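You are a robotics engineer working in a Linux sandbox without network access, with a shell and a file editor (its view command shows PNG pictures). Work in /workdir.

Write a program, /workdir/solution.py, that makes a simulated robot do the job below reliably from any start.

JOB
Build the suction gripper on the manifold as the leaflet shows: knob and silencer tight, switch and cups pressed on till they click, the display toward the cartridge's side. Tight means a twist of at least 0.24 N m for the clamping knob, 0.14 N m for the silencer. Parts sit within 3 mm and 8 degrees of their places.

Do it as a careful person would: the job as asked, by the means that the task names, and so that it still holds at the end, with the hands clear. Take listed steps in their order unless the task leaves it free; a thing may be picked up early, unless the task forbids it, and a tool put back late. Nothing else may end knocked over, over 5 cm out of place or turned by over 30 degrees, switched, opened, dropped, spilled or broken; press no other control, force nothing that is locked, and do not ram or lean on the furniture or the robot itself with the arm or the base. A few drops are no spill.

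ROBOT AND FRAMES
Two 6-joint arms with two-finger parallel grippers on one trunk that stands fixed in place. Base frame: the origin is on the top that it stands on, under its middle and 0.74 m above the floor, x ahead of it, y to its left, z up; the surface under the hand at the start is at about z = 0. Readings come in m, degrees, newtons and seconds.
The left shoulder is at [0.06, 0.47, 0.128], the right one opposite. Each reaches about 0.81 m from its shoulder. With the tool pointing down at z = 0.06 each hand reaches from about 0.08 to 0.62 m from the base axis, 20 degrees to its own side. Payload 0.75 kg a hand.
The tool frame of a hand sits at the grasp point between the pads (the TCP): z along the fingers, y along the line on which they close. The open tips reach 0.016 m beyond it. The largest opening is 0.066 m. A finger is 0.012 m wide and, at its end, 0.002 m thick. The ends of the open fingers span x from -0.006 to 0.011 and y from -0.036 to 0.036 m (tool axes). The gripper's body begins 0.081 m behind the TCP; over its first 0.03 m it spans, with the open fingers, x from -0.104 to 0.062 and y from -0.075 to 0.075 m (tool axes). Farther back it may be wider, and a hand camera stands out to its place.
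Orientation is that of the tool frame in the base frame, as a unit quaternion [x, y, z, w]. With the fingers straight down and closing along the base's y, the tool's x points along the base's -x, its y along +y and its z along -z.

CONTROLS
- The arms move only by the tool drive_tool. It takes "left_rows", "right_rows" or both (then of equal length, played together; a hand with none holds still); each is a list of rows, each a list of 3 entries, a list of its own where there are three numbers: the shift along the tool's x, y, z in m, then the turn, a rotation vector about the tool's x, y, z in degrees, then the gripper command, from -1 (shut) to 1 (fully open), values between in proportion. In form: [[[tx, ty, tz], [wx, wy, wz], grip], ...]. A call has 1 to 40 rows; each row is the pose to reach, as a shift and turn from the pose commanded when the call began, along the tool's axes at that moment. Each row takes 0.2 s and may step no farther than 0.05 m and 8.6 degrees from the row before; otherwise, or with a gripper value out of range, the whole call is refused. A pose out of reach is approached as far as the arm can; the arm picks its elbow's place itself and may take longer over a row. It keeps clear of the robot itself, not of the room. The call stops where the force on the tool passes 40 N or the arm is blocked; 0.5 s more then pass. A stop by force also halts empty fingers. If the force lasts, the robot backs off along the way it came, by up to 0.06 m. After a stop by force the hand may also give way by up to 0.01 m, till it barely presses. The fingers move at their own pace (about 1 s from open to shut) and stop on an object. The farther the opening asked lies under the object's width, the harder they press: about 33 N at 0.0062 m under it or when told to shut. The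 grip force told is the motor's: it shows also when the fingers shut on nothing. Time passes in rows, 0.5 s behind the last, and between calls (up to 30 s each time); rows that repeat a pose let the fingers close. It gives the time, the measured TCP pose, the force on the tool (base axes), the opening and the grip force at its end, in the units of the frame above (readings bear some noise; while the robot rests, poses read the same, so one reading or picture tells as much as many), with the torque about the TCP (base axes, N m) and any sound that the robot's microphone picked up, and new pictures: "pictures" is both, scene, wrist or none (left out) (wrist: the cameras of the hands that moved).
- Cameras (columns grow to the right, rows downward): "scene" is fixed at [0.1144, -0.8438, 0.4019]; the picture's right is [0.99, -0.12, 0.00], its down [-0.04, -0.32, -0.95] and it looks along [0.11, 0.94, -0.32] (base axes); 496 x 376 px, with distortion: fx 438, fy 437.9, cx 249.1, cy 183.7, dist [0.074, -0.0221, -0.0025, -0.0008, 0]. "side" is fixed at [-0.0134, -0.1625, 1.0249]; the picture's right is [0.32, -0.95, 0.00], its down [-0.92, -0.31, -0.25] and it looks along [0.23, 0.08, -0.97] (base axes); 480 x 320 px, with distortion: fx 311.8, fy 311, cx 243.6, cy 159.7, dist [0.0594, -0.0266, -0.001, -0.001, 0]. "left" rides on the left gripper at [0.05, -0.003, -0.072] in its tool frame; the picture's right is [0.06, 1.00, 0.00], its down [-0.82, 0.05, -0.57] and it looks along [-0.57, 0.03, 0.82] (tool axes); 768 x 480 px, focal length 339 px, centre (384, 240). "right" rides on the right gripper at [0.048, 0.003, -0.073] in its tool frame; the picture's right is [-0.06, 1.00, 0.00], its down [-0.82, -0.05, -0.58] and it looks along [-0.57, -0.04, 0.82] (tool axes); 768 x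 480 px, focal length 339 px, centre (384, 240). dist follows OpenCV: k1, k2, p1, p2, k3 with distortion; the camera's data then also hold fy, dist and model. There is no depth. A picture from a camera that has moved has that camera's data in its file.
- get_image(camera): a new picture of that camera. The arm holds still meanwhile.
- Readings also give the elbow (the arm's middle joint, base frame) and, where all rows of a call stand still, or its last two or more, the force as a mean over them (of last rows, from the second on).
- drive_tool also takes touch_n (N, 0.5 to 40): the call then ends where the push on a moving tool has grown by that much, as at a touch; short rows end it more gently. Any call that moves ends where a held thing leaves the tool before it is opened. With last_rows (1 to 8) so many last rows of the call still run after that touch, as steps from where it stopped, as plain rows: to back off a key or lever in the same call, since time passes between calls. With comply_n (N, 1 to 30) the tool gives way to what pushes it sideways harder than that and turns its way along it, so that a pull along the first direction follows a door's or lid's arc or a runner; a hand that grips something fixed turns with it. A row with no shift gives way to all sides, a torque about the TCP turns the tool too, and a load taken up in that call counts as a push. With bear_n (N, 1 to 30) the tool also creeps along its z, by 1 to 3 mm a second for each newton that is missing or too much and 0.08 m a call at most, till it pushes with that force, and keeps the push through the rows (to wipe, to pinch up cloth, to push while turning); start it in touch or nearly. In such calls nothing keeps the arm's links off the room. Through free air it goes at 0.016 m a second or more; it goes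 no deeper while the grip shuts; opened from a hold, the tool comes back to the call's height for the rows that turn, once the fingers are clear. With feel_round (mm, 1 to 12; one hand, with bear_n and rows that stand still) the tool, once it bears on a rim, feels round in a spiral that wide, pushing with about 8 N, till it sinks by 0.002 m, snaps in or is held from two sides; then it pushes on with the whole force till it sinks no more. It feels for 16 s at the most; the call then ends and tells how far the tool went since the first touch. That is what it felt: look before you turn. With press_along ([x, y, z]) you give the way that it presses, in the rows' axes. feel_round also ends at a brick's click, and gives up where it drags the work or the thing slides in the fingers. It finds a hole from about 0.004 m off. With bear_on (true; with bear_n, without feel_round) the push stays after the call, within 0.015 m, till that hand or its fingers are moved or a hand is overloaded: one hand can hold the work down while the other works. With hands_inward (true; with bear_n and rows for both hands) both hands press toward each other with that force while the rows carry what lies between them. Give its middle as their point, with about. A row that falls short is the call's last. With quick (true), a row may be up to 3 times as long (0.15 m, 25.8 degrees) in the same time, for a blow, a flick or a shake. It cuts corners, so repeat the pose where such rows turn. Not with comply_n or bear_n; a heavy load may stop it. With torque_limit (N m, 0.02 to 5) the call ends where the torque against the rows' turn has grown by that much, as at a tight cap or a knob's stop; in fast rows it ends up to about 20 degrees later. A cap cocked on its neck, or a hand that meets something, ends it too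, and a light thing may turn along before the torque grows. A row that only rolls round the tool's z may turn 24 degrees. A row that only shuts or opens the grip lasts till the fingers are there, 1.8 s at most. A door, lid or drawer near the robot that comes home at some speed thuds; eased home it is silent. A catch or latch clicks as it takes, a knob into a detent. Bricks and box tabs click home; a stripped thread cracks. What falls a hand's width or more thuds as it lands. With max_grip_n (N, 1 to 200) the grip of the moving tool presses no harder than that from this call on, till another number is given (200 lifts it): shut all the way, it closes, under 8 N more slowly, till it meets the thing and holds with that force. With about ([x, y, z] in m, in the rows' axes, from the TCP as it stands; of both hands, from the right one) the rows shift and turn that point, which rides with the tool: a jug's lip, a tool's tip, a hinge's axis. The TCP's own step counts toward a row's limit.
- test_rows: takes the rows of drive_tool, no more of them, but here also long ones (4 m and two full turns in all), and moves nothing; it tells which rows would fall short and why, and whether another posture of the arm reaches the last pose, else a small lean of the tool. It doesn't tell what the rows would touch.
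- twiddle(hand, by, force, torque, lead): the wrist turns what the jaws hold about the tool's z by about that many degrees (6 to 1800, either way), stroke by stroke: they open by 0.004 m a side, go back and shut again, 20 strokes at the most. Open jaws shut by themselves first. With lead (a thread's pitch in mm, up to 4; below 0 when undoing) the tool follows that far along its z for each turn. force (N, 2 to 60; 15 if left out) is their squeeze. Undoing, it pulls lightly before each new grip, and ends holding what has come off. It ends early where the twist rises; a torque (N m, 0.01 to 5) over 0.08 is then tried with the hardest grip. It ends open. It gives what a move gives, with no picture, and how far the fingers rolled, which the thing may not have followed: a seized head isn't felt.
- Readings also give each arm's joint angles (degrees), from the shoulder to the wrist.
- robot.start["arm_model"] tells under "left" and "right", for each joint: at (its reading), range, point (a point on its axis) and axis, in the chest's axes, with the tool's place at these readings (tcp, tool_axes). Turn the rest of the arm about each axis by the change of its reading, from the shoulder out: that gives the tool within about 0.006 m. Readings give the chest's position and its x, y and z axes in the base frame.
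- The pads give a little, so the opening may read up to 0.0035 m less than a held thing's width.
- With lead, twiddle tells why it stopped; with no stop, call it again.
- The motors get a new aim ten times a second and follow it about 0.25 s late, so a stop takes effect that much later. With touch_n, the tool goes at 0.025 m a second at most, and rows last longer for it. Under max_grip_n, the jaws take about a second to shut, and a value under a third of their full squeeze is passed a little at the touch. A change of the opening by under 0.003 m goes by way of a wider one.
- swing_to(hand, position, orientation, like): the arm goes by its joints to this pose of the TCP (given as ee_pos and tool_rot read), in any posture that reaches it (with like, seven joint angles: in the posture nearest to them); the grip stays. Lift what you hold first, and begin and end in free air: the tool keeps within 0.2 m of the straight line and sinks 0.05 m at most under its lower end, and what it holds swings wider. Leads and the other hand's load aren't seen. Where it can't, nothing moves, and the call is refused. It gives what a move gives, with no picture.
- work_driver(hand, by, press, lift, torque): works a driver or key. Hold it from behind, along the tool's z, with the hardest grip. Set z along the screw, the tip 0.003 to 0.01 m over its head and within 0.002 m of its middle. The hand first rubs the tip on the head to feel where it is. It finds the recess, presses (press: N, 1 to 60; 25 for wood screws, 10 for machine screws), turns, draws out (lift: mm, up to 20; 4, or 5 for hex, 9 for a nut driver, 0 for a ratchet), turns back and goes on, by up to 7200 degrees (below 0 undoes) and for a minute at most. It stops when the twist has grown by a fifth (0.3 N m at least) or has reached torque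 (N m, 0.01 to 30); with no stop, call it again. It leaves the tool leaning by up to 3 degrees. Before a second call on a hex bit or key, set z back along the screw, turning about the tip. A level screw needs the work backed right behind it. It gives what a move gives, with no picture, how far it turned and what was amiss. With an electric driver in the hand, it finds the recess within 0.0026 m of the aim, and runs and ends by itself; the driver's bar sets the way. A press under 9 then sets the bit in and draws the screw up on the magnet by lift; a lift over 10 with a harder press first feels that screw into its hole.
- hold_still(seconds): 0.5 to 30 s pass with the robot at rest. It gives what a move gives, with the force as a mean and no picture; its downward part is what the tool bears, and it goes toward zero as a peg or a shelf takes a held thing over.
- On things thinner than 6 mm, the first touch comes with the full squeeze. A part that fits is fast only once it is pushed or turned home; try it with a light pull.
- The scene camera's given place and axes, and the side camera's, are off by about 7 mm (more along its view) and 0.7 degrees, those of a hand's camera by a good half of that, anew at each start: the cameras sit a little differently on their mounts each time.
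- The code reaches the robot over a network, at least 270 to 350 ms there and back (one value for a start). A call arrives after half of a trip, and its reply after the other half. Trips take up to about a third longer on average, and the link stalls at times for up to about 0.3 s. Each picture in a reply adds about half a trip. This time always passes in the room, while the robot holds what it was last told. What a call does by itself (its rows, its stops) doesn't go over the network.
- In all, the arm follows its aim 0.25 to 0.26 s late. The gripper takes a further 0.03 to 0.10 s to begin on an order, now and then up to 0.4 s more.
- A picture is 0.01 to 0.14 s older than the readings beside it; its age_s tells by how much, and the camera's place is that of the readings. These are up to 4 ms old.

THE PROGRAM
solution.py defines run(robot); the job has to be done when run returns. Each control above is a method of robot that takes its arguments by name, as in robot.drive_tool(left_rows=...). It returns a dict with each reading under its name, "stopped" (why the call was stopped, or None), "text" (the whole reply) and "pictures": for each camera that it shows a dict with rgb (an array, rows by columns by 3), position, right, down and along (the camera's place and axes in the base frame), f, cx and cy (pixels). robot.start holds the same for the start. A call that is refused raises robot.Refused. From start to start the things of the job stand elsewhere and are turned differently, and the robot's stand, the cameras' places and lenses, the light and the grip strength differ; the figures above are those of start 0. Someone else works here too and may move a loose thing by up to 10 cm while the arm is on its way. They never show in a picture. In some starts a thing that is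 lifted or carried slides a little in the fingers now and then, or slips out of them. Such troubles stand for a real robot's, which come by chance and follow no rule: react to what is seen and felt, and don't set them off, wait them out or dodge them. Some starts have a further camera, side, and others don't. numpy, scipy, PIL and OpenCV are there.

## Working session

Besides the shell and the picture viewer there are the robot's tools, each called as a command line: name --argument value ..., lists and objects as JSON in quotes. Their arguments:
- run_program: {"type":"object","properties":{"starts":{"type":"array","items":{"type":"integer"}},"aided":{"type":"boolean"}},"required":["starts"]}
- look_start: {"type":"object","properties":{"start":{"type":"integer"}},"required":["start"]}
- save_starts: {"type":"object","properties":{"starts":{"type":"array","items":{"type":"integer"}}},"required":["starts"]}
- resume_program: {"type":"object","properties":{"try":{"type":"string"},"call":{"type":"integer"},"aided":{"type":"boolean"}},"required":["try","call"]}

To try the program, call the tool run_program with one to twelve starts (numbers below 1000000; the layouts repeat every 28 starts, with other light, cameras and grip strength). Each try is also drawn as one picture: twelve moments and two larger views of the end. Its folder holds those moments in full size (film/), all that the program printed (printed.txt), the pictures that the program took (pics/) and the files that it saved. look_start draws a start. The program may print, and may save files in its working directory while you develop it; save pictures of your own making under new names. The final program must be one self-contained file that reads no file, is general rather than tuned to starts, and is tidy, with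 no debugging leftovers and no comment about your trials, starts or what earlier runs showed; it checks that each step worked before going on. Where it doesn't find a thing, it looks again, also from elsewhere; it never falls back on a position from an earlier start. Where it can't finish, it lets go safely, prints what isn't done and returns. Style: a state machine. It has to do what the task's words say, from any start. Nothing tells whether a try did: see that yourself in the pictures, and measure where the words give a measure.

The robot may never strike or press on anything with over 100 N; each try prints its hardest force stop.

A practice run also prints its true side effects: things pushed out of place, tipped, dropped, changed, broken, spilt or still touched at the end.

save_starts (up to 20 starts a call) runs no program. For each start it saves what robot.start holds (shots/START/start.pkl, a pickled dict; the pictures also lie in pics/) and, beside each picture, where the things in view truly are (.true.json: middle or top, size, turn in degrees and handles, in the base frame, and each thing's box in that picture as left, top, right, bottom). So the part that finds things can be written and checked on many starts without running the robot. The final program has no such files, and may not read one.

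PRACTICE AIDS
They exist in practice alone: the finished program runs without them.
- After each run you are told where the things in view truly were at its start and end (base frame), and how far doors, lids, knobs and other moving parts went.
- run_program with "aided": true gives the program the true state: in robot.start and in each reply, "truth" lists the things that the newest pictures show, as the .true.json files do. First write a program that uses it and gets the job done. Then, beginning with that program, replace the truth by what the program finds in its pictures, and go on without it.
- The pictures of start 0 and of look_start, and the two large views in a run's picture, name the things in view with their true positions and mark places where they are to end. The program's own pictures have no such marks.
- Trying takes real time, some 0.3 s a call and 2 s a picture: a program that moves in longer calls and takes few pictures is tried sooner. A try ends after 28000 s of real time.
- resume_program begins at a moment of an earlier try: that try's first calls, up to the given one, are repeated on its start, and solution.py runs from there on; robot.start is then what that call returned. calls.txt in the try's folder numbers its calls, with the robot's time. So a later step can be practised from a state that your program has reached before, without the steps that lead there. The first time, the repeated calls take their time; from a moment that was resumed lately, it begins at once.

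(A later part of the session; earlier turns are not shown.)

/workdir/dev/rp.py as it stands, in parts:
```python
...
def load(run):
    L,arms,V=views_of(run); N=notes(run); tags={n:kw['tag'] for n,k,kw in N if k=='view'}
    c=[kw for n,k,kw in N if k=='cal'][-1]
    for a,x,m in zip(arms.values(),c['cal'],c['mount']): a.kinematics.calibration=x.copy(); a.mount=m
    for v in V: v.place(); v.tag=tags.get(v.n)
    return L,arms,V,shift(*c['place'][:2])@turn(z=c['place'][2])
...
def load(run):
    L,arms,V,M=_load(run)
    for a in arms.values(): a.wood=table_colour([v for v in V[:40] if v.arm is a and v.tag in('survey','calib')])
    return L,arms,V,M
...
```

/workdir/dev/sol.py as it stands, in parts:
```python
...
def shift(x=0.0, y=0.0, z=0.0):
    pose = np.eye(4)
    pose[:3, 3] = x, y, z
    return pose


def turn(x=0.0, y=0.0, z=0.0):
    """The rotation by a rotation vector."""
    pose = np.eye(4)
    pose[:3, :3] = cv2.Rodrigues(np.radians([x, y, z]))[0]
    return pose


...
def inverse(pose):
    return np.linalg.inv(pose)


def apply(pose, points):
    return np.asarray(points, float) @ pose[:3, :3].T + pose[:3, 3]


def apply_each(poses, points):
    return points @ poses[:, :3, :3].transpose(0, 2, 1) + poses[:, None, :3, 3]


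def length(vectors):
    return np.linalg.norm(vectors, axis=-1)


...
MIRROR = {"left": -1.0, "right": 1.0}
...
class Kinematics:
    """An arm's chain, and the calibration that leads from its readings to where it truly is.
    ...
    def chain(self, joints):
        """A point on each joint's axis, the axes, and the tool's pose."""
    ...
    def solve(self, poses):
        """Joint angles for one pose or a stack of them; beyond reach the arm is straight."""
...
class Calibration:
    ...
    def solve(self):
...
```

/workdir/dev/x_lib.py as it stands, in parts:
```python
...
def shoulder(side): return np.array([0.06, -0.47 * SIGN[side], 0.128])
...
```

View /workdir/v/a.png

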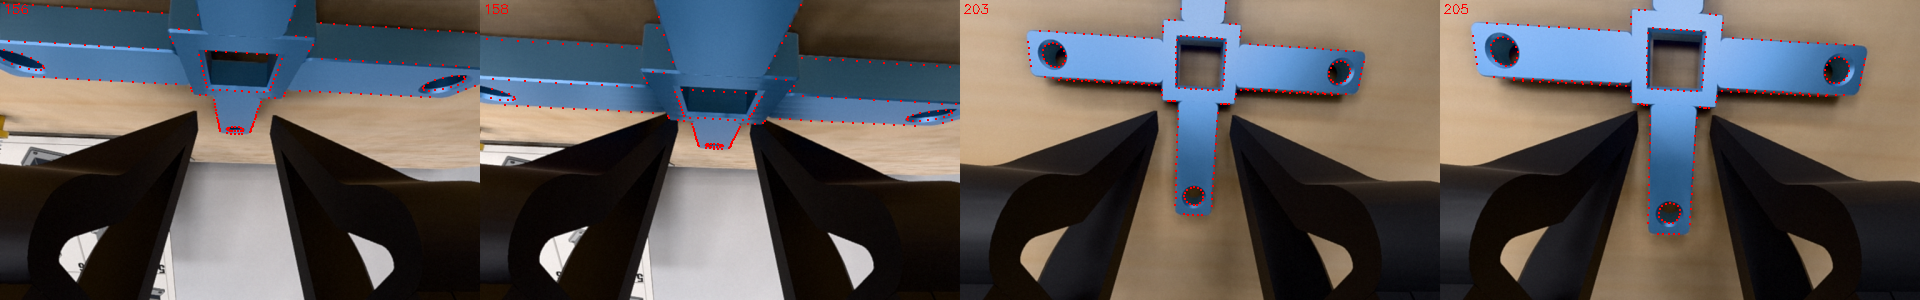

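```bash
cd /workdir/dev && cat > t45.py <<'E'
from rp import *
free,blk=pickle.load(open('/tmp/fb.pkl','rb'))
K={s:Kinematics(s,np.array([60,-470*MIRROR[s],128.])) for s in MIRROR}
def near(s,p): return length(p[:2,3])>length(p[:2,3]-K[s].shoulder[:2])
free=[b for b in free if near(*b)]; blk=[b for b in blk if near(*b)]
def local(s,p):
    k=K[s]; j=k.solve(p); W=shift(*k.shoulder[:2])@turn(z=k.sign*j[0]); return inverse(W)@p, apply(inverse(W),k.chain(j)[0][2]), j
F=[local(*b) for b in free]; B=[local(*b) for b in blk]
G=np.array(list(itertools.product(range(-100,101,10),range(0,81,20),range(-200,20,15))),float)
def seg(P,a,b):
    t=np.clip(np.sum((P-a)*(b-a),-1)/np.sum((b-a)**2,-1),0,1); return length(P-a-t[...,None]*(b-a))
def dist(D):
    T=np.array([d[0] for d in D]); E=np.array([d[1] for d in D])[:,None]; out={}
    Ps=[apply_each(T,G*(1,s,1)) for s in (1,-1)]; sh=np.array([0,0,128.])
    for nm,a,b in (('col',np.zeros(3),sh),('low',np.zeros(3),sh*.5),('ball',sh*.999,sh),('upper',sh,E),('tall',sh,sh*2)): out[nm]=np.minimum(*[seg(P,a,b) for P in Ps])
    return out
dF,dB=dist(F),dist(B); left=np.ones(len(B),bool)
for it in range(8):
    best=max(((((dB[n][left]<np.percentile(dF[n],0.3,0)+8).sum(0)).max(),n) for n in dF))
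    n=best[1]; r=np.percentile(dF[n],0.3,0); i=(dB[n][left]<r+8).sum(0).argmax(); left&=~(dB[n][:,i]<r[i]+8); print(n,G[i],r[i].round(),best[0],left.sum())
for b,l in zip(B,left):
    if l: print(b[2].round(),b[0][:3,3].round())
E
python3 t45.py
```

```text
low [ 0. 40. -5.] 131.0 141 28
upper [ 10.  60. -95.] 118.0 16 12
upper [-100.    0. -200.] 113.0 8 4
low [-10.   0. -20.] 150.0 2 2
upper [-100.    0. -200.] 113.0 0 2
upper [-100.    0. -200.] 113.0 0 2
upper [-100.    0. -200.] 113.0 0 2
upper [-100.    0. -200.] 113.0 0 2
[156.   9. 127. -14.  91. -13.] [175.  49.  68.]
[140. -13. 137.  -1.  77.  -3.] [168.  -5.  79.]
```

```bash
cd /workdir && wc -l src/*.py && cat src/p0_head.py src/p1_geom.py src/p2_shapes.py
```

```text
   14 src/p0_head.py
   77 src/p1_geom.py
  233 src/p2_shapes.py
  123 src/p3_kin.py
  381 src/p4_view.py
  206 src/p5_arm.py
  248 src/p6_scene.py
  201 src/p7_plan.py
  447 src/p8_job.py
 1930 total
"""Builds the suction gripper on its manifold, in the order of the leaflet.

The hand cameras survey the table. Pictures of the manifold and of the fingers calibrate
both arms. A state machine then takes each part through: look, plan, pick, carry, mount,
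check. Lengths are in mm, angles in degrees, and poses are 4 x 4 matrices.
"""
import functools
import itertools
import re

import cv2
import numpy as np
from scipy.spatial import ConvexHull
from scipy.spatial.transform import Rotation
# ---------------------------------------------------------------- geometry

X_AXIS, Y_AXIS, Z_AXIS = np.eye(3)


def shift(x=0.0, y=0.0, z=0.0):
    pose = np.eye(4)
    pose[:3, 3] = x, y, z
    return pose


def turn(x=0.0, y=0.0, z=0.0):
    """The rotation by a rotation vector."""
    pose = np.eye(4)
    pose[:3, :3] = cv2.Rodrigues(np.radians([x, y, z]))[0]
    return pose


def from_twist(twist):
    return shift(*twist[:3]) @ turn(*twist[3:])


def to_twist(pose):
    return np.r_[pose[:3, 3], Rotation.from_matrix(pose[:3, :3]).as_rotvec(degrees=True)]


def turned_about(pose, point, rotation):
    """The pose after a rotation, given in base axes, about a point."""
    return shift(*point) @ turn(*rotation) @ shift(*-np.asarray(point)) @ pose


def inverse(pose):
    return np.linalg.inv(pose)


def apply(pose, points):
    return np.asarray(points, float) @ pose[:3, :3].T + pose[:3, 3]


def apply_each(poses, points):
    return points @ poses[:, :3, :3].transpose(0, 2, 1) + poses[:, None, :3, 3]


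def length(vectors):
    return np.linalg.norm(vectors, axis=-1)


def unit(vectors):
    return vectors / (length(vectors)[..., None] + 1e-12)


def bearing(vector):
    return np.degrees(np.arctan2(vector[..., 1], vector[..., 0]))


def heading(angle):
    angle = np.radians(angle)
    return np.stack([np.cos(angle), np.sin(angle), 0 * angle], -1)


def wrap(angle, period=360.0):
    return (angle + period / 2) % period - period / 2


def rotation_between(a, b):
    """The shortest rotation vector that takes direction a to direction b."""
    axis = np.cross(a, b)
    return unit(axis) * np.degrees(np.arctan2(length(axis), np.dot(a, b)))


def angle_between(a, b):
    return np.degrees(np.arctan2(length(np.cross(a, b)), np.sum(a * b, -1)))


def tool_pose(point, yaw, pitch=0.0):
    """Fingers down at a point, the camera facing along yaw, the tips swung ahead by pitch."""
    return shift(*point) @ turn(z=yaw) @ turn(y=180 - pitch)
# ---------------------------------------------------------------- shapes

GREEN, BLUE, WHITE, YELLOW, DARK, GREY, WOOD, HIDDEN = range(8)


class Piece:
    """A convex piece of a shape, in one colour."""

    def __init__(self, corners, colour=GREY):
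        self.corners = np.array(corners, float)
        self.colour = colour
        self.planes = np.unique(ConvexHull(self.corners).equations.round(5), axis=0)
        self.middle = (self.corners.min(0) + self.corners.max(0)) / 2

    def hides(self, eye, points, margin):
        """Which of the points the piece, grown by the margin, hides from the eye."""
        at_eye = self.planes[:, :3] @ eye + self.planes[:, 3] - margin
        rate = (points - eye) @ self.planes[:, :3].T + 1e-9
        cut = -at_eye / rate
        enters = np.where(rate < 0, cut, 0.0).max(1)
        leaves = np.where(rate > 0, cut, 1.0).min(1)
        return np.maximum(enters, 0.0) < np.minimum(leaves, 1.0)


def box(x, y, z, colour=GREY, pose=np.eye(4)):
    return Piece(apply(pose, list(itertools.product(x, y, z))), colour)


def cone(z0, z1, r0, r1, colour=GREY, pose=np.eye(4)):
    ring = heading(np.arange(16) * 22.5)
    return Piece(apply(pose, np.r_[ring * r0 + Z_AXIS * z0, ring * r1 + Z_AXIS * z1]), colour)


def line_edges(a, b, step=3.0, sense=0):
    """Edge samples: rows of point, tangent and sense (1: brighter outside, -1: darker, 0: any)."""
    a, b = np.array(a, float), np.array(b, float)
    count = max(1, round(length(b - a) / step))
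    share = (np.arange(count)[:, None] + 0.7) / (count + 0.4)
    return np.c_[a + (b - a) * share, np.tile(np.r_[unit(b - a), sense], (count, 1))]


def loop_edges(corners, step=3.0, sense=0):
    pairs = zip(corners, np.roll(corners, -1, 0))
    return np.concatenate([line_edges(a, b, step, sense) for a, b in pairs])


def rectangle_edges(x, y, z, step=3.0, sense=0):
    corners = [(x[0], y[0], z), (x[1], y[0], z), (x[1], y[1], z), (x[0], y[1], z)]
    return loop_edges(corners, step, sense)


def ring_edges(radius, z, step=2.0, sense=0):
    count = round(2 * np.pi * radius / step)
    angles = np.arange(count) * 360 / count
    return np.c_[heading(angles) * radius + Z_AXIS * z, heading(angles + 90), [sense] * count]


def moved_edges(pose, edges):
    return np.c_[apply(pose, edges[:, :3]), edges[:, 3:6] @ pose[:3, :3].T, edges[:, 6]]


class Shape:
    """Convex pieces, the edges that show in pictures, and turned sections around z."""

    def __init__(self, pieces=(), edges=(), sections=()):
        self.sections = sections
        self.pieces = list(pieces) + [cone(*section) for section in sections]
        self.edges = np.concatenate([np.zeros((0, 7)), *edges])
        self.corners = np.concatenate([piece.corners for piece in self.pieces])
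        self.middle = (self.corners.min(0) + self.corners.max(0)) / 2
        self.radius = length(self.corners - self.middle).max()
        self.colours = sorted({piece.colour for piece in self.pieces})

    def hides(self, eye, points, margin):
        return np.any([piece.hides(eye, points, margin) for piece in self.pieces], 0)

    def edges_from(self, eye):
        """The edges and the outlines of the turned sections that can be seen from the eye."""
        edges = [self.edges]
        for z0, z1, r0, r1, colour in self.sections:
            cosine = (r0 + (r1 - r0) * (eye[2] - z0) / (z1 - z0)) / (length(eye[:2]) + 1e-9)
            if abs(cosine) < 1 and colour != GREY:
                for sign in (1, -1):
                    out = heading(bearing(eye) + sign * np.degrees(np.arccos(cosine)))
                    edges.append(line_edges(out * r0 + Z_AXIS * z0, out * r1 + Z_AXIS * z1, 2.5))
        edges = np.concatenate(edges)
        return edges[~self.hides(eye, edges[:, :3], -0.15)]


def manifold_shape():
    """Origin on the table under the stud; the cartridge's bore opens toward -x."""
    front = shift(x=-32) @ turn(z=-90) @ turn(x=90)
    pieces = [box((-32, 32), (-70, 70), (20, TOP), DARK), box((-50, 50), (-78, 78), (0, 9)),
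              box((-10, 10), (-10, 10), (TOP, TOP + 7.7), pose=turn(z=45)),
              cone(TOP + 7.7, TOP + 19, 4.5, 4.5)]
    edges = [rectangle_edges((-32, 32), (-70, 70), TOP), ring_edges(4.5, TOP + 19, 3),
             moved_edges(turn(z=45), rectangle_edges((-10.15, 10.15), (-10.15, 10.15),
                                                     TOP + 7.7, sense=-1)),
             moved_edges(shift(y=PORT), ring_edges(5.65, TOP, sense=1)),
             moved_edges(shift(y=-PORT), ring_edges(6.65, TOP, sense=1))]
    for span in ((-66.3, -33.9), (33.9, 66.3)):
        edges.append(moved_edges(front, rectangle_edges(span, (TOP - 16.85, TOP - 7.05), 0, 3, -1)))
    return Shape(pieces, edges)


def cross_shape():
    pieces, edges = [], [rectangle_edges((-11.5, 11.5), (-11.5, 11.5), 12)]
    for quarter in range(4):
        pose = turn(z=90 * quarter)
        pieces += [box((18, 79), (-10, 10), (0, 11.3), BLUE, pose),
                   box((11.5, 18), (-18, 18), (0, 11.3), BLUE, pose)]
        arm = [moved_edges(shift(x=HOLE), ring_edges(5.2, 11.2, sense=1))]
        for z in (0.1, 11.3):
            arm.append(line_edges((79, -7, z), (79, 7, z)))
            for sign in (1, -1):
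                arm += [line_edges((20, 10 * sign, z), (76, 10 * sign, z), 4),
                        line_edges((18, 11 * sign, z), (18, 17 * sign, z))]
        edges.append(moved_edges(pose, np.concatenate(arm)))
    return Shape(pieces, edges)


def switch_shape():
    """The display faces -x."""
    x, y, z = (-13.6, 13.6), (-11.6, 11.6), (10.2, 43)
    edges = [rectangle_edges(x, y, level, 2.5) for level in z] + [ring_edges(5, 0.7)]
    edges += [line_edges((a, b, z[0]), (a, b, z[1]), 2.5) for a in x for b in y]
    return Shape([box(x, y, z, WHITE)], edges, [(0, z[0], 5, 5, YELLOW)])


def turned_shape(sections, rims):
    return Shape(edges=[ring_edges(*rim) for rim in rims], sections=sections)


def finger_shape(sign):
    """A finger in the tool frame, for an opening of zero."""
    blade = [(8, 0, 16.2), (8, 1.8, 16.2), (-1.6, 0, 16), (-1.6, 1.8, 16), (19.5, 5.3, -38),
             (19, 26, -38), (-21, 5.3, -38), (-21, 24, -38)]
    root = itertools.product((-30, 26.5), (5.3, 28), (-39, -81))
    return Shape([Piece(np.array(list(corners)) * (1, sign, 1), DARK) for corners in (blade, root)])


TOP, PORT, HOLE, BORE = 58.0, 53.0, 68.0, 39.3
MANIFOLD = manifold_shape()
FINGERS = {sign: finger_shape(sign) for sign in (1, -1)}


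# ---------------------------------------------------------------- parts


class Kind:
    """A kind of part. Its origin is the middle of the end that goes in first; z leads out.

    seats:  where such parts belong, in the manifold's frame
    depth:  how far a part travels from the first touch to its seat
    pinch:  the point that the fingers take between them
    sides:  from which headings the hand may take it, with the width there
    spins:  the turns about z that make no difference
    rests:  the tilts and rolls in which it can rest on the table, the usual one first
    lean:   the pitch of the hand against the part that suits best
    """

    def __init__(self, name, shape, seats, depth, pinch, sides, rests, spins=range(0, 360, 15),
                 lean=10.0, force=0.0, torque=0.0, clicks=False):
        self.name, self.shape, self.seats, self.depth = name, shape, seats, depth
        self.force, self.torque, self.clicks = force, torque, clicks
        self.pinch = np.array(pinch, float)
        self.spins = np.array([turn(z=spin) for spin in spins])
        self.is_round = len(spins) > 4
        self.rests = [self.resting(*rest) for rest in rests]
        self.lies = np.array([turn(z=yaw) @ rest for rest in self.rests[:4]
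                              for yaw in range(0, 360, 15)
                              if abs(rest[2, 2]) < 0.9 or yaw < min(180, 360 / len(spins))])
        grasps = [(yaw, pitch, inset, width) for yaw, width in sides.items()
                  for pitch in np.arange(-180, 180, 7.5) for inset in (8, 4)]
        middle = shift(x=0 if torque else -2, z=-16)
        self.grasps = np.array([tool_pose(pinch, yaw, pitch) @ middle @ shift(z=inset)
                                for yaw, pitch, inset, _ in grasps])
        yaws, self.pitches, insets, self.widths = np.array(grasps).T
        self.grasp_costs = (8 - insets) / 8
        self.mount_costs = ((self.pitches - lean) / 25) ** 2 + (yaws != 0) * 0.5
        if torque:
            self.mount_costs = np.select([self.pitches == 0, self.pitches == 7.5], [0, 8], np.inf)

    def resting(self, tilt, roll=0.0):
        pose = turn(y=tilt) @ turn(z=roll) @ shift(*-self.shape.middle)
        return shift(z=-apply(pose, self.shape.corners)[:, 2].min()) @ pose


HOLES = [shift(*heading(angle) * HOLE + Z_AXIS * (TOP + 12)) for angle in (45, -45, 135, -135)]
CARTRIDGE = Kind(
    "cartridge",
    turned_shape([(0, 1.6, 6.2, 8.1, YELLOW), (1.6, 50, 8.1, 8.1, YELLOW),
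                  (50, 74.4, 11, 11, DARK), (74.4, 76, 11, 9.5, DARK)],
                 [(6.2, 0), (11, 50), (9.5, 76)]),
    [shift(18, 0, BORE) @ turn(y=-90)], depth=50, pinch=(0, 0, 63), sides={0: 22},
    rests=[(86.6,), (180,)], lean=-65, force=12)
CROSS = Kind(
    "cross plate", cross_shape(), [shift(z=TOP) @ turn(z=45)], depth=8, pinch=(30, 0, 7.5),
    sides={0: 20}, rests=[(0,)], spins=range(0, 360, 90), lean=15)
KNOB = Kind(
    "knob",
    turned_shape([(0, 1.8, 14.1, 14.1, GREY), (1.8, 15, 10, 10, DARK), (15, 28, 17.6, 17.6, DARK)],
                 [(14.1, 1.8), (17.6, 15), (17.2, 28), (5.3, 28)]),
    [shift(z=TOP + 12)], depth=7, pinch=(0, 0, 16), sides={0: 36},
    rests=[(0,), (85,), (180,)], torque=0.24)
SILENCER = Kind(
    "silencer",
    turned_shape([(0, 8, 5.6, 5.6, DARK), (8, 16, 12, 12, DARK), (16, 63.5, 12.5, 12.5, WHITE),
                  (63.5, 66, 12.5, 10, WHITE)],
                 [(5.6, 0.5), (12, 8), (12.5, 16), (12.5, 63.5), (10, 66)]),
    [shift(0, -PORT, TOP - 8)], depth=8, pinch=(0, 0, 46), sides={0: 25},
    rests=[(0,), (90,), (180,)], torque=0.14)
SWITCH = Kind(
    "switch", switch_shape(), [shift(0, PORT, TOP - 9)], depth=9, pinch=(0, 0, 27),
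    sides={0: 24, 90: 28, 180: 24, 270: 28}, spins=[0],
    rests=[(0,), (90,), (90, 90), (180,), (90, 180), (90, 270)], force=22, clicks=True)
PLUNGER = Kind(
    "plunger",
    turned_shape([(0, 11.8, 5, 5, YELLOW), (11.8, 15.9, 8.5, 8.5, YELLOW),
                  (15.9, 36.3, 6.8, 6.8, GREY), (36.3, 40.6, 6.8, 6.8, YELLOW),
                  (40.6, 47.2, 4.1, 4.1, YELLOW), (47.2, 48.5, 4.1, 2.8, YELLOW)],
                 [(5, 0.7), (8.5, 11.8), (8.5, 15.9), (6.8, 36.3), (6.8, 40.6), (4.1, 47.2),
                  (2.8, 48.5)]),
    [hole @ shift(z=-12) for hole in HOLES], depth=11, pinch=(0, 0, 33), sides={0: 14},
    rests=[(0,), (93,)], force=8)
CUP = Kind(
    "cup",
    turned_shape([(0, 10.4, 8.15, 8.15, GREEN), (10.4, 13, 8.15, 14.8, GREEN),
                  (13, 14.9, 14.8, 14.8, GREEN), (14.9, 19.3, 14.8, 10.4, GREEN),
                  (19.3, 25.3, 10.4, 17.1, GREEN)], [(8.15, 0), (14.8, 13), (17.1, 25.3)]),
    [hole @ shift(z=29) for hole in HOLES], depth=9, pinch=(0, 0, 19), sides={0: 33},
    rests=[(0,), (79,), (180,)], force=22, clicks=True)
KINDS = [CARTRIDGE, CROSS, KNOB, SILENCER, SWITCH, PLUNGER, CUP]
```

```bash
cd /workdir && cat src/p3_kin.py src/p7_plan.py
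```

```text
# ---------------------------------------------------------------- arm kinematics

MIRROR = {"left": -1.0, "right": 1.0}
UPPER_ARM, FOREARM, HAND, KINK = 305.9, 300.0, 199.7, 11.23
OPEN, CLEAR, STEADY_ELBOW = 66.0, 190.0, 33.0
JOINT_LOW = np.array([-170, -95, 24, -100, 12, -165])
JOINT_HIGH = np.array([170, 67, 165, 100, 121, 165])


class Kinematics:
    """An arm's chain, and the calibration that leads from its readings to where it truly is.

    The calibration holds six joint offsets, the give of four joints under gravity, and the
    twist of the camera on its mount.
    """

    EXPECTED = np.r_[np.zeros(6), 0.06, 0.06, 0.5, 0.35, np.zeros(6)]
    SPREAD = np.r_[1, 1, 1, 3, 3, 3, 0.04, 0.08, 0.3, 0.2, 5, 4, 6, 0.35, 0.35, 0.35]

    def __init__(self, side, shoulder):
        self.sign, self.shoulder = MIRROR[side], shoulder
        self.calibration = self.EXPECTED.copy()

    def chain(self, joints):
        """A point on each joint's axis, the axes, and the tool's pose."""
        sign = self.sign
        waist = turn(z=sign * joints[0])
        fore = waist @ turn(y=joints[1] + joints[2])
        rolled = fore @ turn(z=sign * joints[3])
        tool = rolled @ turn(y=joints[4]) @ turn(z=sign * joints[5])
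        elbow = self.shoulder + (waist @ turn(y=joints[1] + KINK))[:3, 2] * UPPER_ARM
        wrist = elbow + fore[:3, 2] * FOREARM
        tool[:3, 3] = wrist + tool[:3, 2] * HAND
        axes = [sign * Z_AXIS, waist[:3, 1], waist[:3, 1], sign * fore[:3, 2], rolled[:3, 1],
                sign * tool[:3, 2]]
        return np.array([self.shoulder] * 2 + [elbow] + [wrist] * 3), np.array(axes), tool

    def forward(self, joints):
        return self.chain(joints)[2]

    def levers(self, joints, point):
        """How far a point of the tool moves for a degree of each joint."""
        points, axes, tool = self.chain(joints)
        return np.radians(np.cross(axes, apply(tool, point) - points))

    def solve(self, poses):
        """Joint angles for one pose or a stack of them; beyond reach the arm is straight."""
        wrist = poses[..., :3, 3] - poses[..., :3, 2] * HAND - self.shoulder
        span = length(wrist)
        cosine = (span ** 2 - UPPER_ARM ** 2 - FOREARM ** 2) / (2 * UPPER_ARM * FOREARM)
        bend = np.arccos(np.clip(cosine, -1, 1))
        upper = np.arccos(wrist[..., 2] / span) - np.arctan2(
            FOREARM * np.sin(bend), UPPER_ARM + FOREARM * np.cos(bend))
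        azimuth, slope = bearing(wrist), (upper + bend)[..., None]
        along = heading(azimuth) * np.sin(slope) + Z_AXIS * np.cos(slope)
        across = heading(azimuth + 90)
        local = np.stack([np.cross(across, along), across, along], -2) @ poses[..., :3, :3]
        return np.stack([
            self.sign * azimuth, np.degrees(upper) - KINK, np.degrees(bend) + KINK,
            self.sign * bearing(local[..., 2]),
            np.degrees(np.arccos(np.clip(local[..., 2, 2], -1, 1))),
            self.sign * np.degrees(np.arctan2(local[..., 2, 1], -local[..., 2, 0]))], -1)

    def gravity(self, joints):
        """The torque of the links' weight about each joint, in N m."""
        points, axes, tool = self.chain(joints)
        shoulder, elbow, wrist = points[1:4]
        links = [(0.79, 0.32 * shoulder + 0.68 * elbow, 2), (0.73, 0.37 * elbow + 0.63 * wrist, 3),
                 (0.72, wrist + tool[:3, 2] * 100 - tool[:3, 0] * 7, 6)]
        torque = np.zeros(6)
        for mass, centre, count in links:
            lever = (centre - points[:count]) * mass * 0.00981
            torque[:count] += lever[:, 0] * axes[:count, 1] - lever[:, 1] * axes[:count, 0]
        return torque

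    def error(self, joints):
        """By how much the true joint angles exceed their readings."""
        return self.calibration[:6] + np.r_[0, self.calibration[6:10], 0] * self.gravity(joints)

    def correction(self, joints):
        """What takes a pose read on the hand to the true one."""
        return self.forward(joints + self.error(joints)) @ inverse(self.forward(joints))

    def readings_for(self, pose):
        joints = self.solve(pose)
        return joints - self.error(joints - self.calibration[:6])

    def margin(self, poses):
        """How far the joint nearest to its limit is from it; below zero, out of reach."""
        joints = self.solve(poses) - self.calibration[:6] * (1, 1, 0, 1, 1, 1)
        wrist = poses[..., :2, 3] - poses[..., :2, 2] * HAND - self.shoulder[:2]
        return np.minimum(np.minimum(joints - JOINT_LOW, JOINT_HIGH - joints).min(-1),
                          (length(wrist) - 130) / 4)

    def within_reach(self, pose):
        """The pose, its tool leaned outward about the TCP as little as a steady arm needs."""
        axis = -heading(bearing(pose[:3, 3] - self.shoulder) + 90)
        leans = Rotation.from_rotvec(np.arange(0, 70, 0.25)[:, None] * axis, degrees=True)
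        poses = np.tile(pose, (len(leans), 1, 1))
        poses[:, :3, :3] = leans.as_matrix() @ pose[:3, :3]
        joints = self.solve(poses)
        return poses[np.argmax((joints[:, 2] >= STEADY_ELBOW)
                               & (joints[:, 4] - self.calibration[4] <= JOINT_HIGH[4]))]

    def sweep(self, start, end, arc):
        """Poses from start to end, straight or (arc 1) round the shoulder, the roll in range."""
        ends = np.array([start, end])
        offsets = ends[:, :3, 3] - self.shoulder
        azimuths, radii = bearing(offsets), length(offsets[:, :2])
        rolls = self.solve(ends)[:, 5]
        directions = np.array([turn(z=-a)[:3, :3] @ e[:3, 2] for a, e in zip(azimuths, ends)])
        count = int(max(length(offsets[1] - offsets[0]) / 20, abs(rolls[1] - rolls[0]) / 10,
                        angle_between(*directions) / 5)) + 1
        poses = []
        for share in np.arange(1, count) / count:
            mix = np.array([1 - share, share])
            offset = mix @ offsets
            offset[:2] += arc * (heading(mix @ azimuths)[:2] * (mix @ radii) - offset[:2])
            pose = (shift(*(self.shoulder + offset)) @ turn(z=bearing(offset))
                    @ turn(*rotation_between(-Z_AXIS, mix @ directions)) @ turn(y=180))
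            pose = self.within_reach(pose)
            poses.append(pose @ turn(z=self.sign * (mix @ rolls - self.solve(pose)[5])))
        return poses + [end]
# ---------------------------------------------------------------- planning


class Terrain:
    """A map of how high things stand on the table, which rates the room round a hand."""

    MARGINS = ((1, 40.0), (3, 3.0), (6, 0.7))

    def __init__(self, scene, solids):
        self.failures = scene.failures
        self.heights = np.float32(np.maximum(scene.clutter, scene.leaflet))
        self.heights[self.heights == 0] = -50
        for shape, pose in solids:
            for piece in shape.pieces:
                corners = apply(pose, piece.corners)
                inside = np.zeros(self.heights.shape, np.uint8)
                inside = fill_hull(inside, table_cells(corners)[:, ::-1], 1) > 0
                self.heights[inside] = np.maximum(self.heights[inside], corners[:, 2].max())
        self.grown = [cv2.dilate(self.heights, disc(cells)) + cells - 1 for cells, _ in self.MARGINS]

    def crowding(self, poses, points):
        """For each tool pose, a cost for how near the given points of the hand come to things."""
        points = apply_each(poses, points)
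        cells, heights = table_cells(points), points[..., 2]
        return sum(price * np.any(heights < grown[cells[..., 0], cells[..., 1]], 1)
                   for grown, (_, price) in zip(self.grown, self.MARGINS))

    def bad_luck(self, poses):
        """For each tool pose, a cost for the setbacks that were met in much the same pose."""
        return sum(6.0 * (length(poses[:, :3, 3] - failure[:3, 3]) < 30)
                   * (np.sum(poses[:, :3, :3] * failure[:3, :3], (1, 2)) > 2.8)
                   for failure in self.failures)

    def room(self):
        """For each cell the distance to the nearest thing."""
        free = (self.heights < 0).astype(np.uint8)
        return cv2.distanceTransform(free, cv2.DIST_L2, 5) * CELL


def hand_points(gap):
    """Points on the fingers, and on the body and camera of a hand."""
    fingers = [(x, sign * (gap / 2 + y), z) for sign in (1, -1)
               for z, low, high, thick in np.linspace((16, -1.6, 8, 2), (-50, -27, 23, 30), 12)
               for x in np.linspace(low, high, 4) for y in (thick / 5, thick)]
    body = itertools.product(np.linspace(-104, 62, 11), np.linspace(-75, 75, 9), (-81, -111))
    camera = itertools.product((40, 55, 70), (-24, -8, 8, 24), (-60, -85))
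    wrist = [heading(angle) * 55 - Z_AXIS * z for angle in range(0, 360, 45) for z in (150, 200)]
    return np.array(fingers), np.array([*body, *camera, *wrist])


class Stance:
    """A pose of a part, with the cost of holding it there for each arm and grasp."""

    PLAY = 14.0

    def __init__(self, kind, pose, arms, terrain, mounting=False):
        self.kind, self.pose = kind, pose
        tools = (pose @ kind.spins)[None] @ kind.grasps[:, None]
        fingers, body = hand_points(kind.widths.max() + self.PLAY)
        lowest = [(tools[..., 2, :3] @ points.T).min(-1) + tools[..., 2, 3]
                  for points in (fingers, body)]
        allowed = (lowest[0] > 1) & (lowest[1] > 10) & (tools[..., 2, 2] < -0.5)
        if mounting:
            allowed &= np.isfinite(kind.mount_costs)[:, None]
        else:
            allowed &= abs(tools[..., 2, 1]) < 0.3
        tools, points = tools[allowed], np.r_[fingers, body]
        leeway = shift(*pose[:2, 2] * (kind.depth + 10 if mounting else 0), 8)
        strains = np.array([self.strain(arm, tools, leeway @ tools, mounting) for arm in arms])
        reached = np.isfinite(strains).any(0)
        if reached.any():
            strains[:, reached] += terrain.crowding(tools[reached], points)
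        costs = np.full((len(arms), *allowed.shape), np.inf)
        costs[:, allowed] = (strains + terrain.bad_luck(tools) + (1 + tools[:, 2, 2]) * 2
                             + abs(tools[:, 2, 1]) * 3)
        self.spin = costs.argmin(2)
        self.costs = costs.min(2) + kind.grasp_costs + (kind.mount_costs if mounting else 0)

    def strain(self, arm, tools, lifted, mounting):
        """How awkward tool poses are for an arm: near a limit, stretched out or folded tight."""
        kinematics, joints = arm.kinematics, arm.kinematics.solve(tools)
        margins = np.minimum(kinematics.margin(tools), kinematics.margin(lifted))
        body = apply_each(tools, hand_points(OPEN)[1][::5]) - kinematics.shoulder
        care = 1.5 if not mounting else 10 if self.kind.torque else 5
        return (np.where(margins > 0, np.maximum(0, 10 - margins) / 10, np.inf)
                + care * (np.maximum(0, 42 - joints[:, 2]) / 18) ** 2
                + (np.maximum(0, 125 - length(body[..., :2]).min(1)) / 15) ** 2
                + (joints[:, 5] / (100 if mounting else 200)) ** 2)

    def part_pose(self, arm, grasp):
        return self.pose @ self.kind.spins[self.spin[arm, grasp]]


class Move:
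    """One pick and place: an arm takes a thing by a grasp to a goal, a seat or a free spot."""

    def __init__(self, thing, arms, start, end, seat=None):
        costs = start.costs + end.costs
        arm, grasp = np.unravel_index(costs.argmin(), costs.shape)
        self.thing, self.arm, self.seat, self.cost = thing, arms[arm], seat, costs.min()
        self.kind, self.width = thing.kind, thing.kind.widths[grasp]
        self.origin, self.goal = start.part_pose(arm, grasp), end.part_pose(arm, grasp)
        self.spin = inverse(thing.pose) @ self.origin
        self.held = inverse(thing.kind.grasps[grasp])
        self.holding, self.tries, self.strokes = False, 0, 0
        self.info = thing.kind.pitches[grasp], grasp, start.costs[arm, grasp], end.costs[arm, grasp]  #dbg

    @property
    def grasp_pose(self):
        return self.thing.pose @ self.spin @ inverse(self.held)

    @property
    def pinch(self):
        return apply(self.held, self.kind.pinch)

    @property
    def foot(self):
        return self.held[:3, 3]

    @property
    def way(self):
        return Z_AXIS if self.seat is None else self.goal[:3, 2]

    @property
    def depth(self):
        return 0 if self.seat is None else self.kind.depth

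    @property
    def is_begun(self):
        """Whether the part was left on its seat, so that it only has to be brought home."""
        miss = to_twist(inverse(self.goal) @ self.origin)
        return (self.seat is not None and length(miss[:2]) < 3.5 and miss[2] < self.depth + 1
                and length(miss[3:5 if self.kind.is_round else 6]) < 10)

    def tool_at(self, height):
        """The tool's pose that holds the part so far short of its goal."""
        return shift(*self.way * height) @ self.goal @ inverse(self.held)


class Planner:
    """Finds the next move that brings a part toward its seat, by way of the table if need be."""

    DETOUR = 7.0

    def __init__(self, arms, scene):
        self.arms, self.scene = arms, scene

    def stance(self, thing, pose, solids, mounting=False):
        return Stance(thing.kind, pose, self.arms, Terrain(self.scene, solids), mounting)

    def next_move(self, thing, seat, may_mount=True):
        """The cheapest move, or None if no hand can do any."""
        solids = self.scene.solids(thing)
        start = self.stance(thing, thing.pose, solids)
        end = self.stance(thing, self.scene.seat(thing.kind, seat), solids, True)
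        moves = [Move(thing, self.arms, start, end, seat)] if may_mount else []
        if not any(move.cost < self.DETOUR + start.costs.min() + end.costs.min() for move in moves):
            moves.append(self.detour(thing, start, end))
        return min((move for move in moves if move and np.isfinite(move.cost)),
                   key=lambda move: move.cost, default=None)

    def detour(self, thing, start, end):
        """The first move on the cheapest way over stops on free spots of the table."""
        kind = thing.kind
        terrain = Terrain(self.scene, self.scene.solids(thing) + self.scene.reserved())
        stops = [Stance(kind, shift(*spot) @ turn(z=yaw) @ rest, self.arms, terrain)
                 for spot in self.free_spots(kind, terrain)
                 for rest in kind.rests if rest is kind.rests[0] or rest[2, 2] > thing.pose[2, 2] - 0.5
                 for yaw in ([0] if kind.is_round and abs(rest[2, 2]) > 0.9 else range(0, 360, 60))]
        if not stops:
            return None
        costs = np.array([stop.costs.ravel() for stop in stops])
        links = np.array([(costs + row).min(1) for row in costs]) + self.DETOUR
        ahead = (costs + end.costs.ravel()).min(1)
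        for _ in range(2):
            ahead = np.minimum(ahead, (links + ahead).min(1))
        totals = (costs + start.costs.ravel()).min(1) + self.DETOUR + ahead
        move = Move(thing, self.arms, start, stops[totals.argmin()])
        move.cost = totals.min()
        return move

    def free_spots(self, kind, terrain, count=5):
        room = terrain.room() - kind.shape.radius
        x, y = TABLE[..., 0], TABLE[..., 1]
        merit = np.minimum(room, 35) - abs(y) / 25 - abs(x - 220) / 25 + 100
        merit[(room < 8) | (x < 110) | (x > 420) | (abs(y) > 380)] = 0
        spots = []
        while len(spots) < count and merit.max() > 0:
            spots.append(TABLE[np.unravel_index(merit.argmax(), merit.shape)])
            merit[length(TABLE - spots[-1]) < 90] = 0
        return spots

    def in_the_way(self, thing):
        """Whether a loose part blocks the build, or could hardly be picked beside it."""
        solids, reserved = self.scene.solids(thing), self.scene.reserved()
        cells = table_cells(apply(thing.pose, thing.kind.shape.corners))
        if (Terrain(self.scene, reserved).grown[-1][cells[:, 0], cells[:, 1]] > 40).any():
            return length(thing.middle - self.scene.manifold[:3, 3]) < 180
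        return (length(thing.middle - self.scene.manifold[:3, 3]) < 220
                and self.stance(thing, thing.pose, solids + reserved).costs.min()
                > self.stance(thing, thing.pose, solids).costs.min() + 2.5)
```

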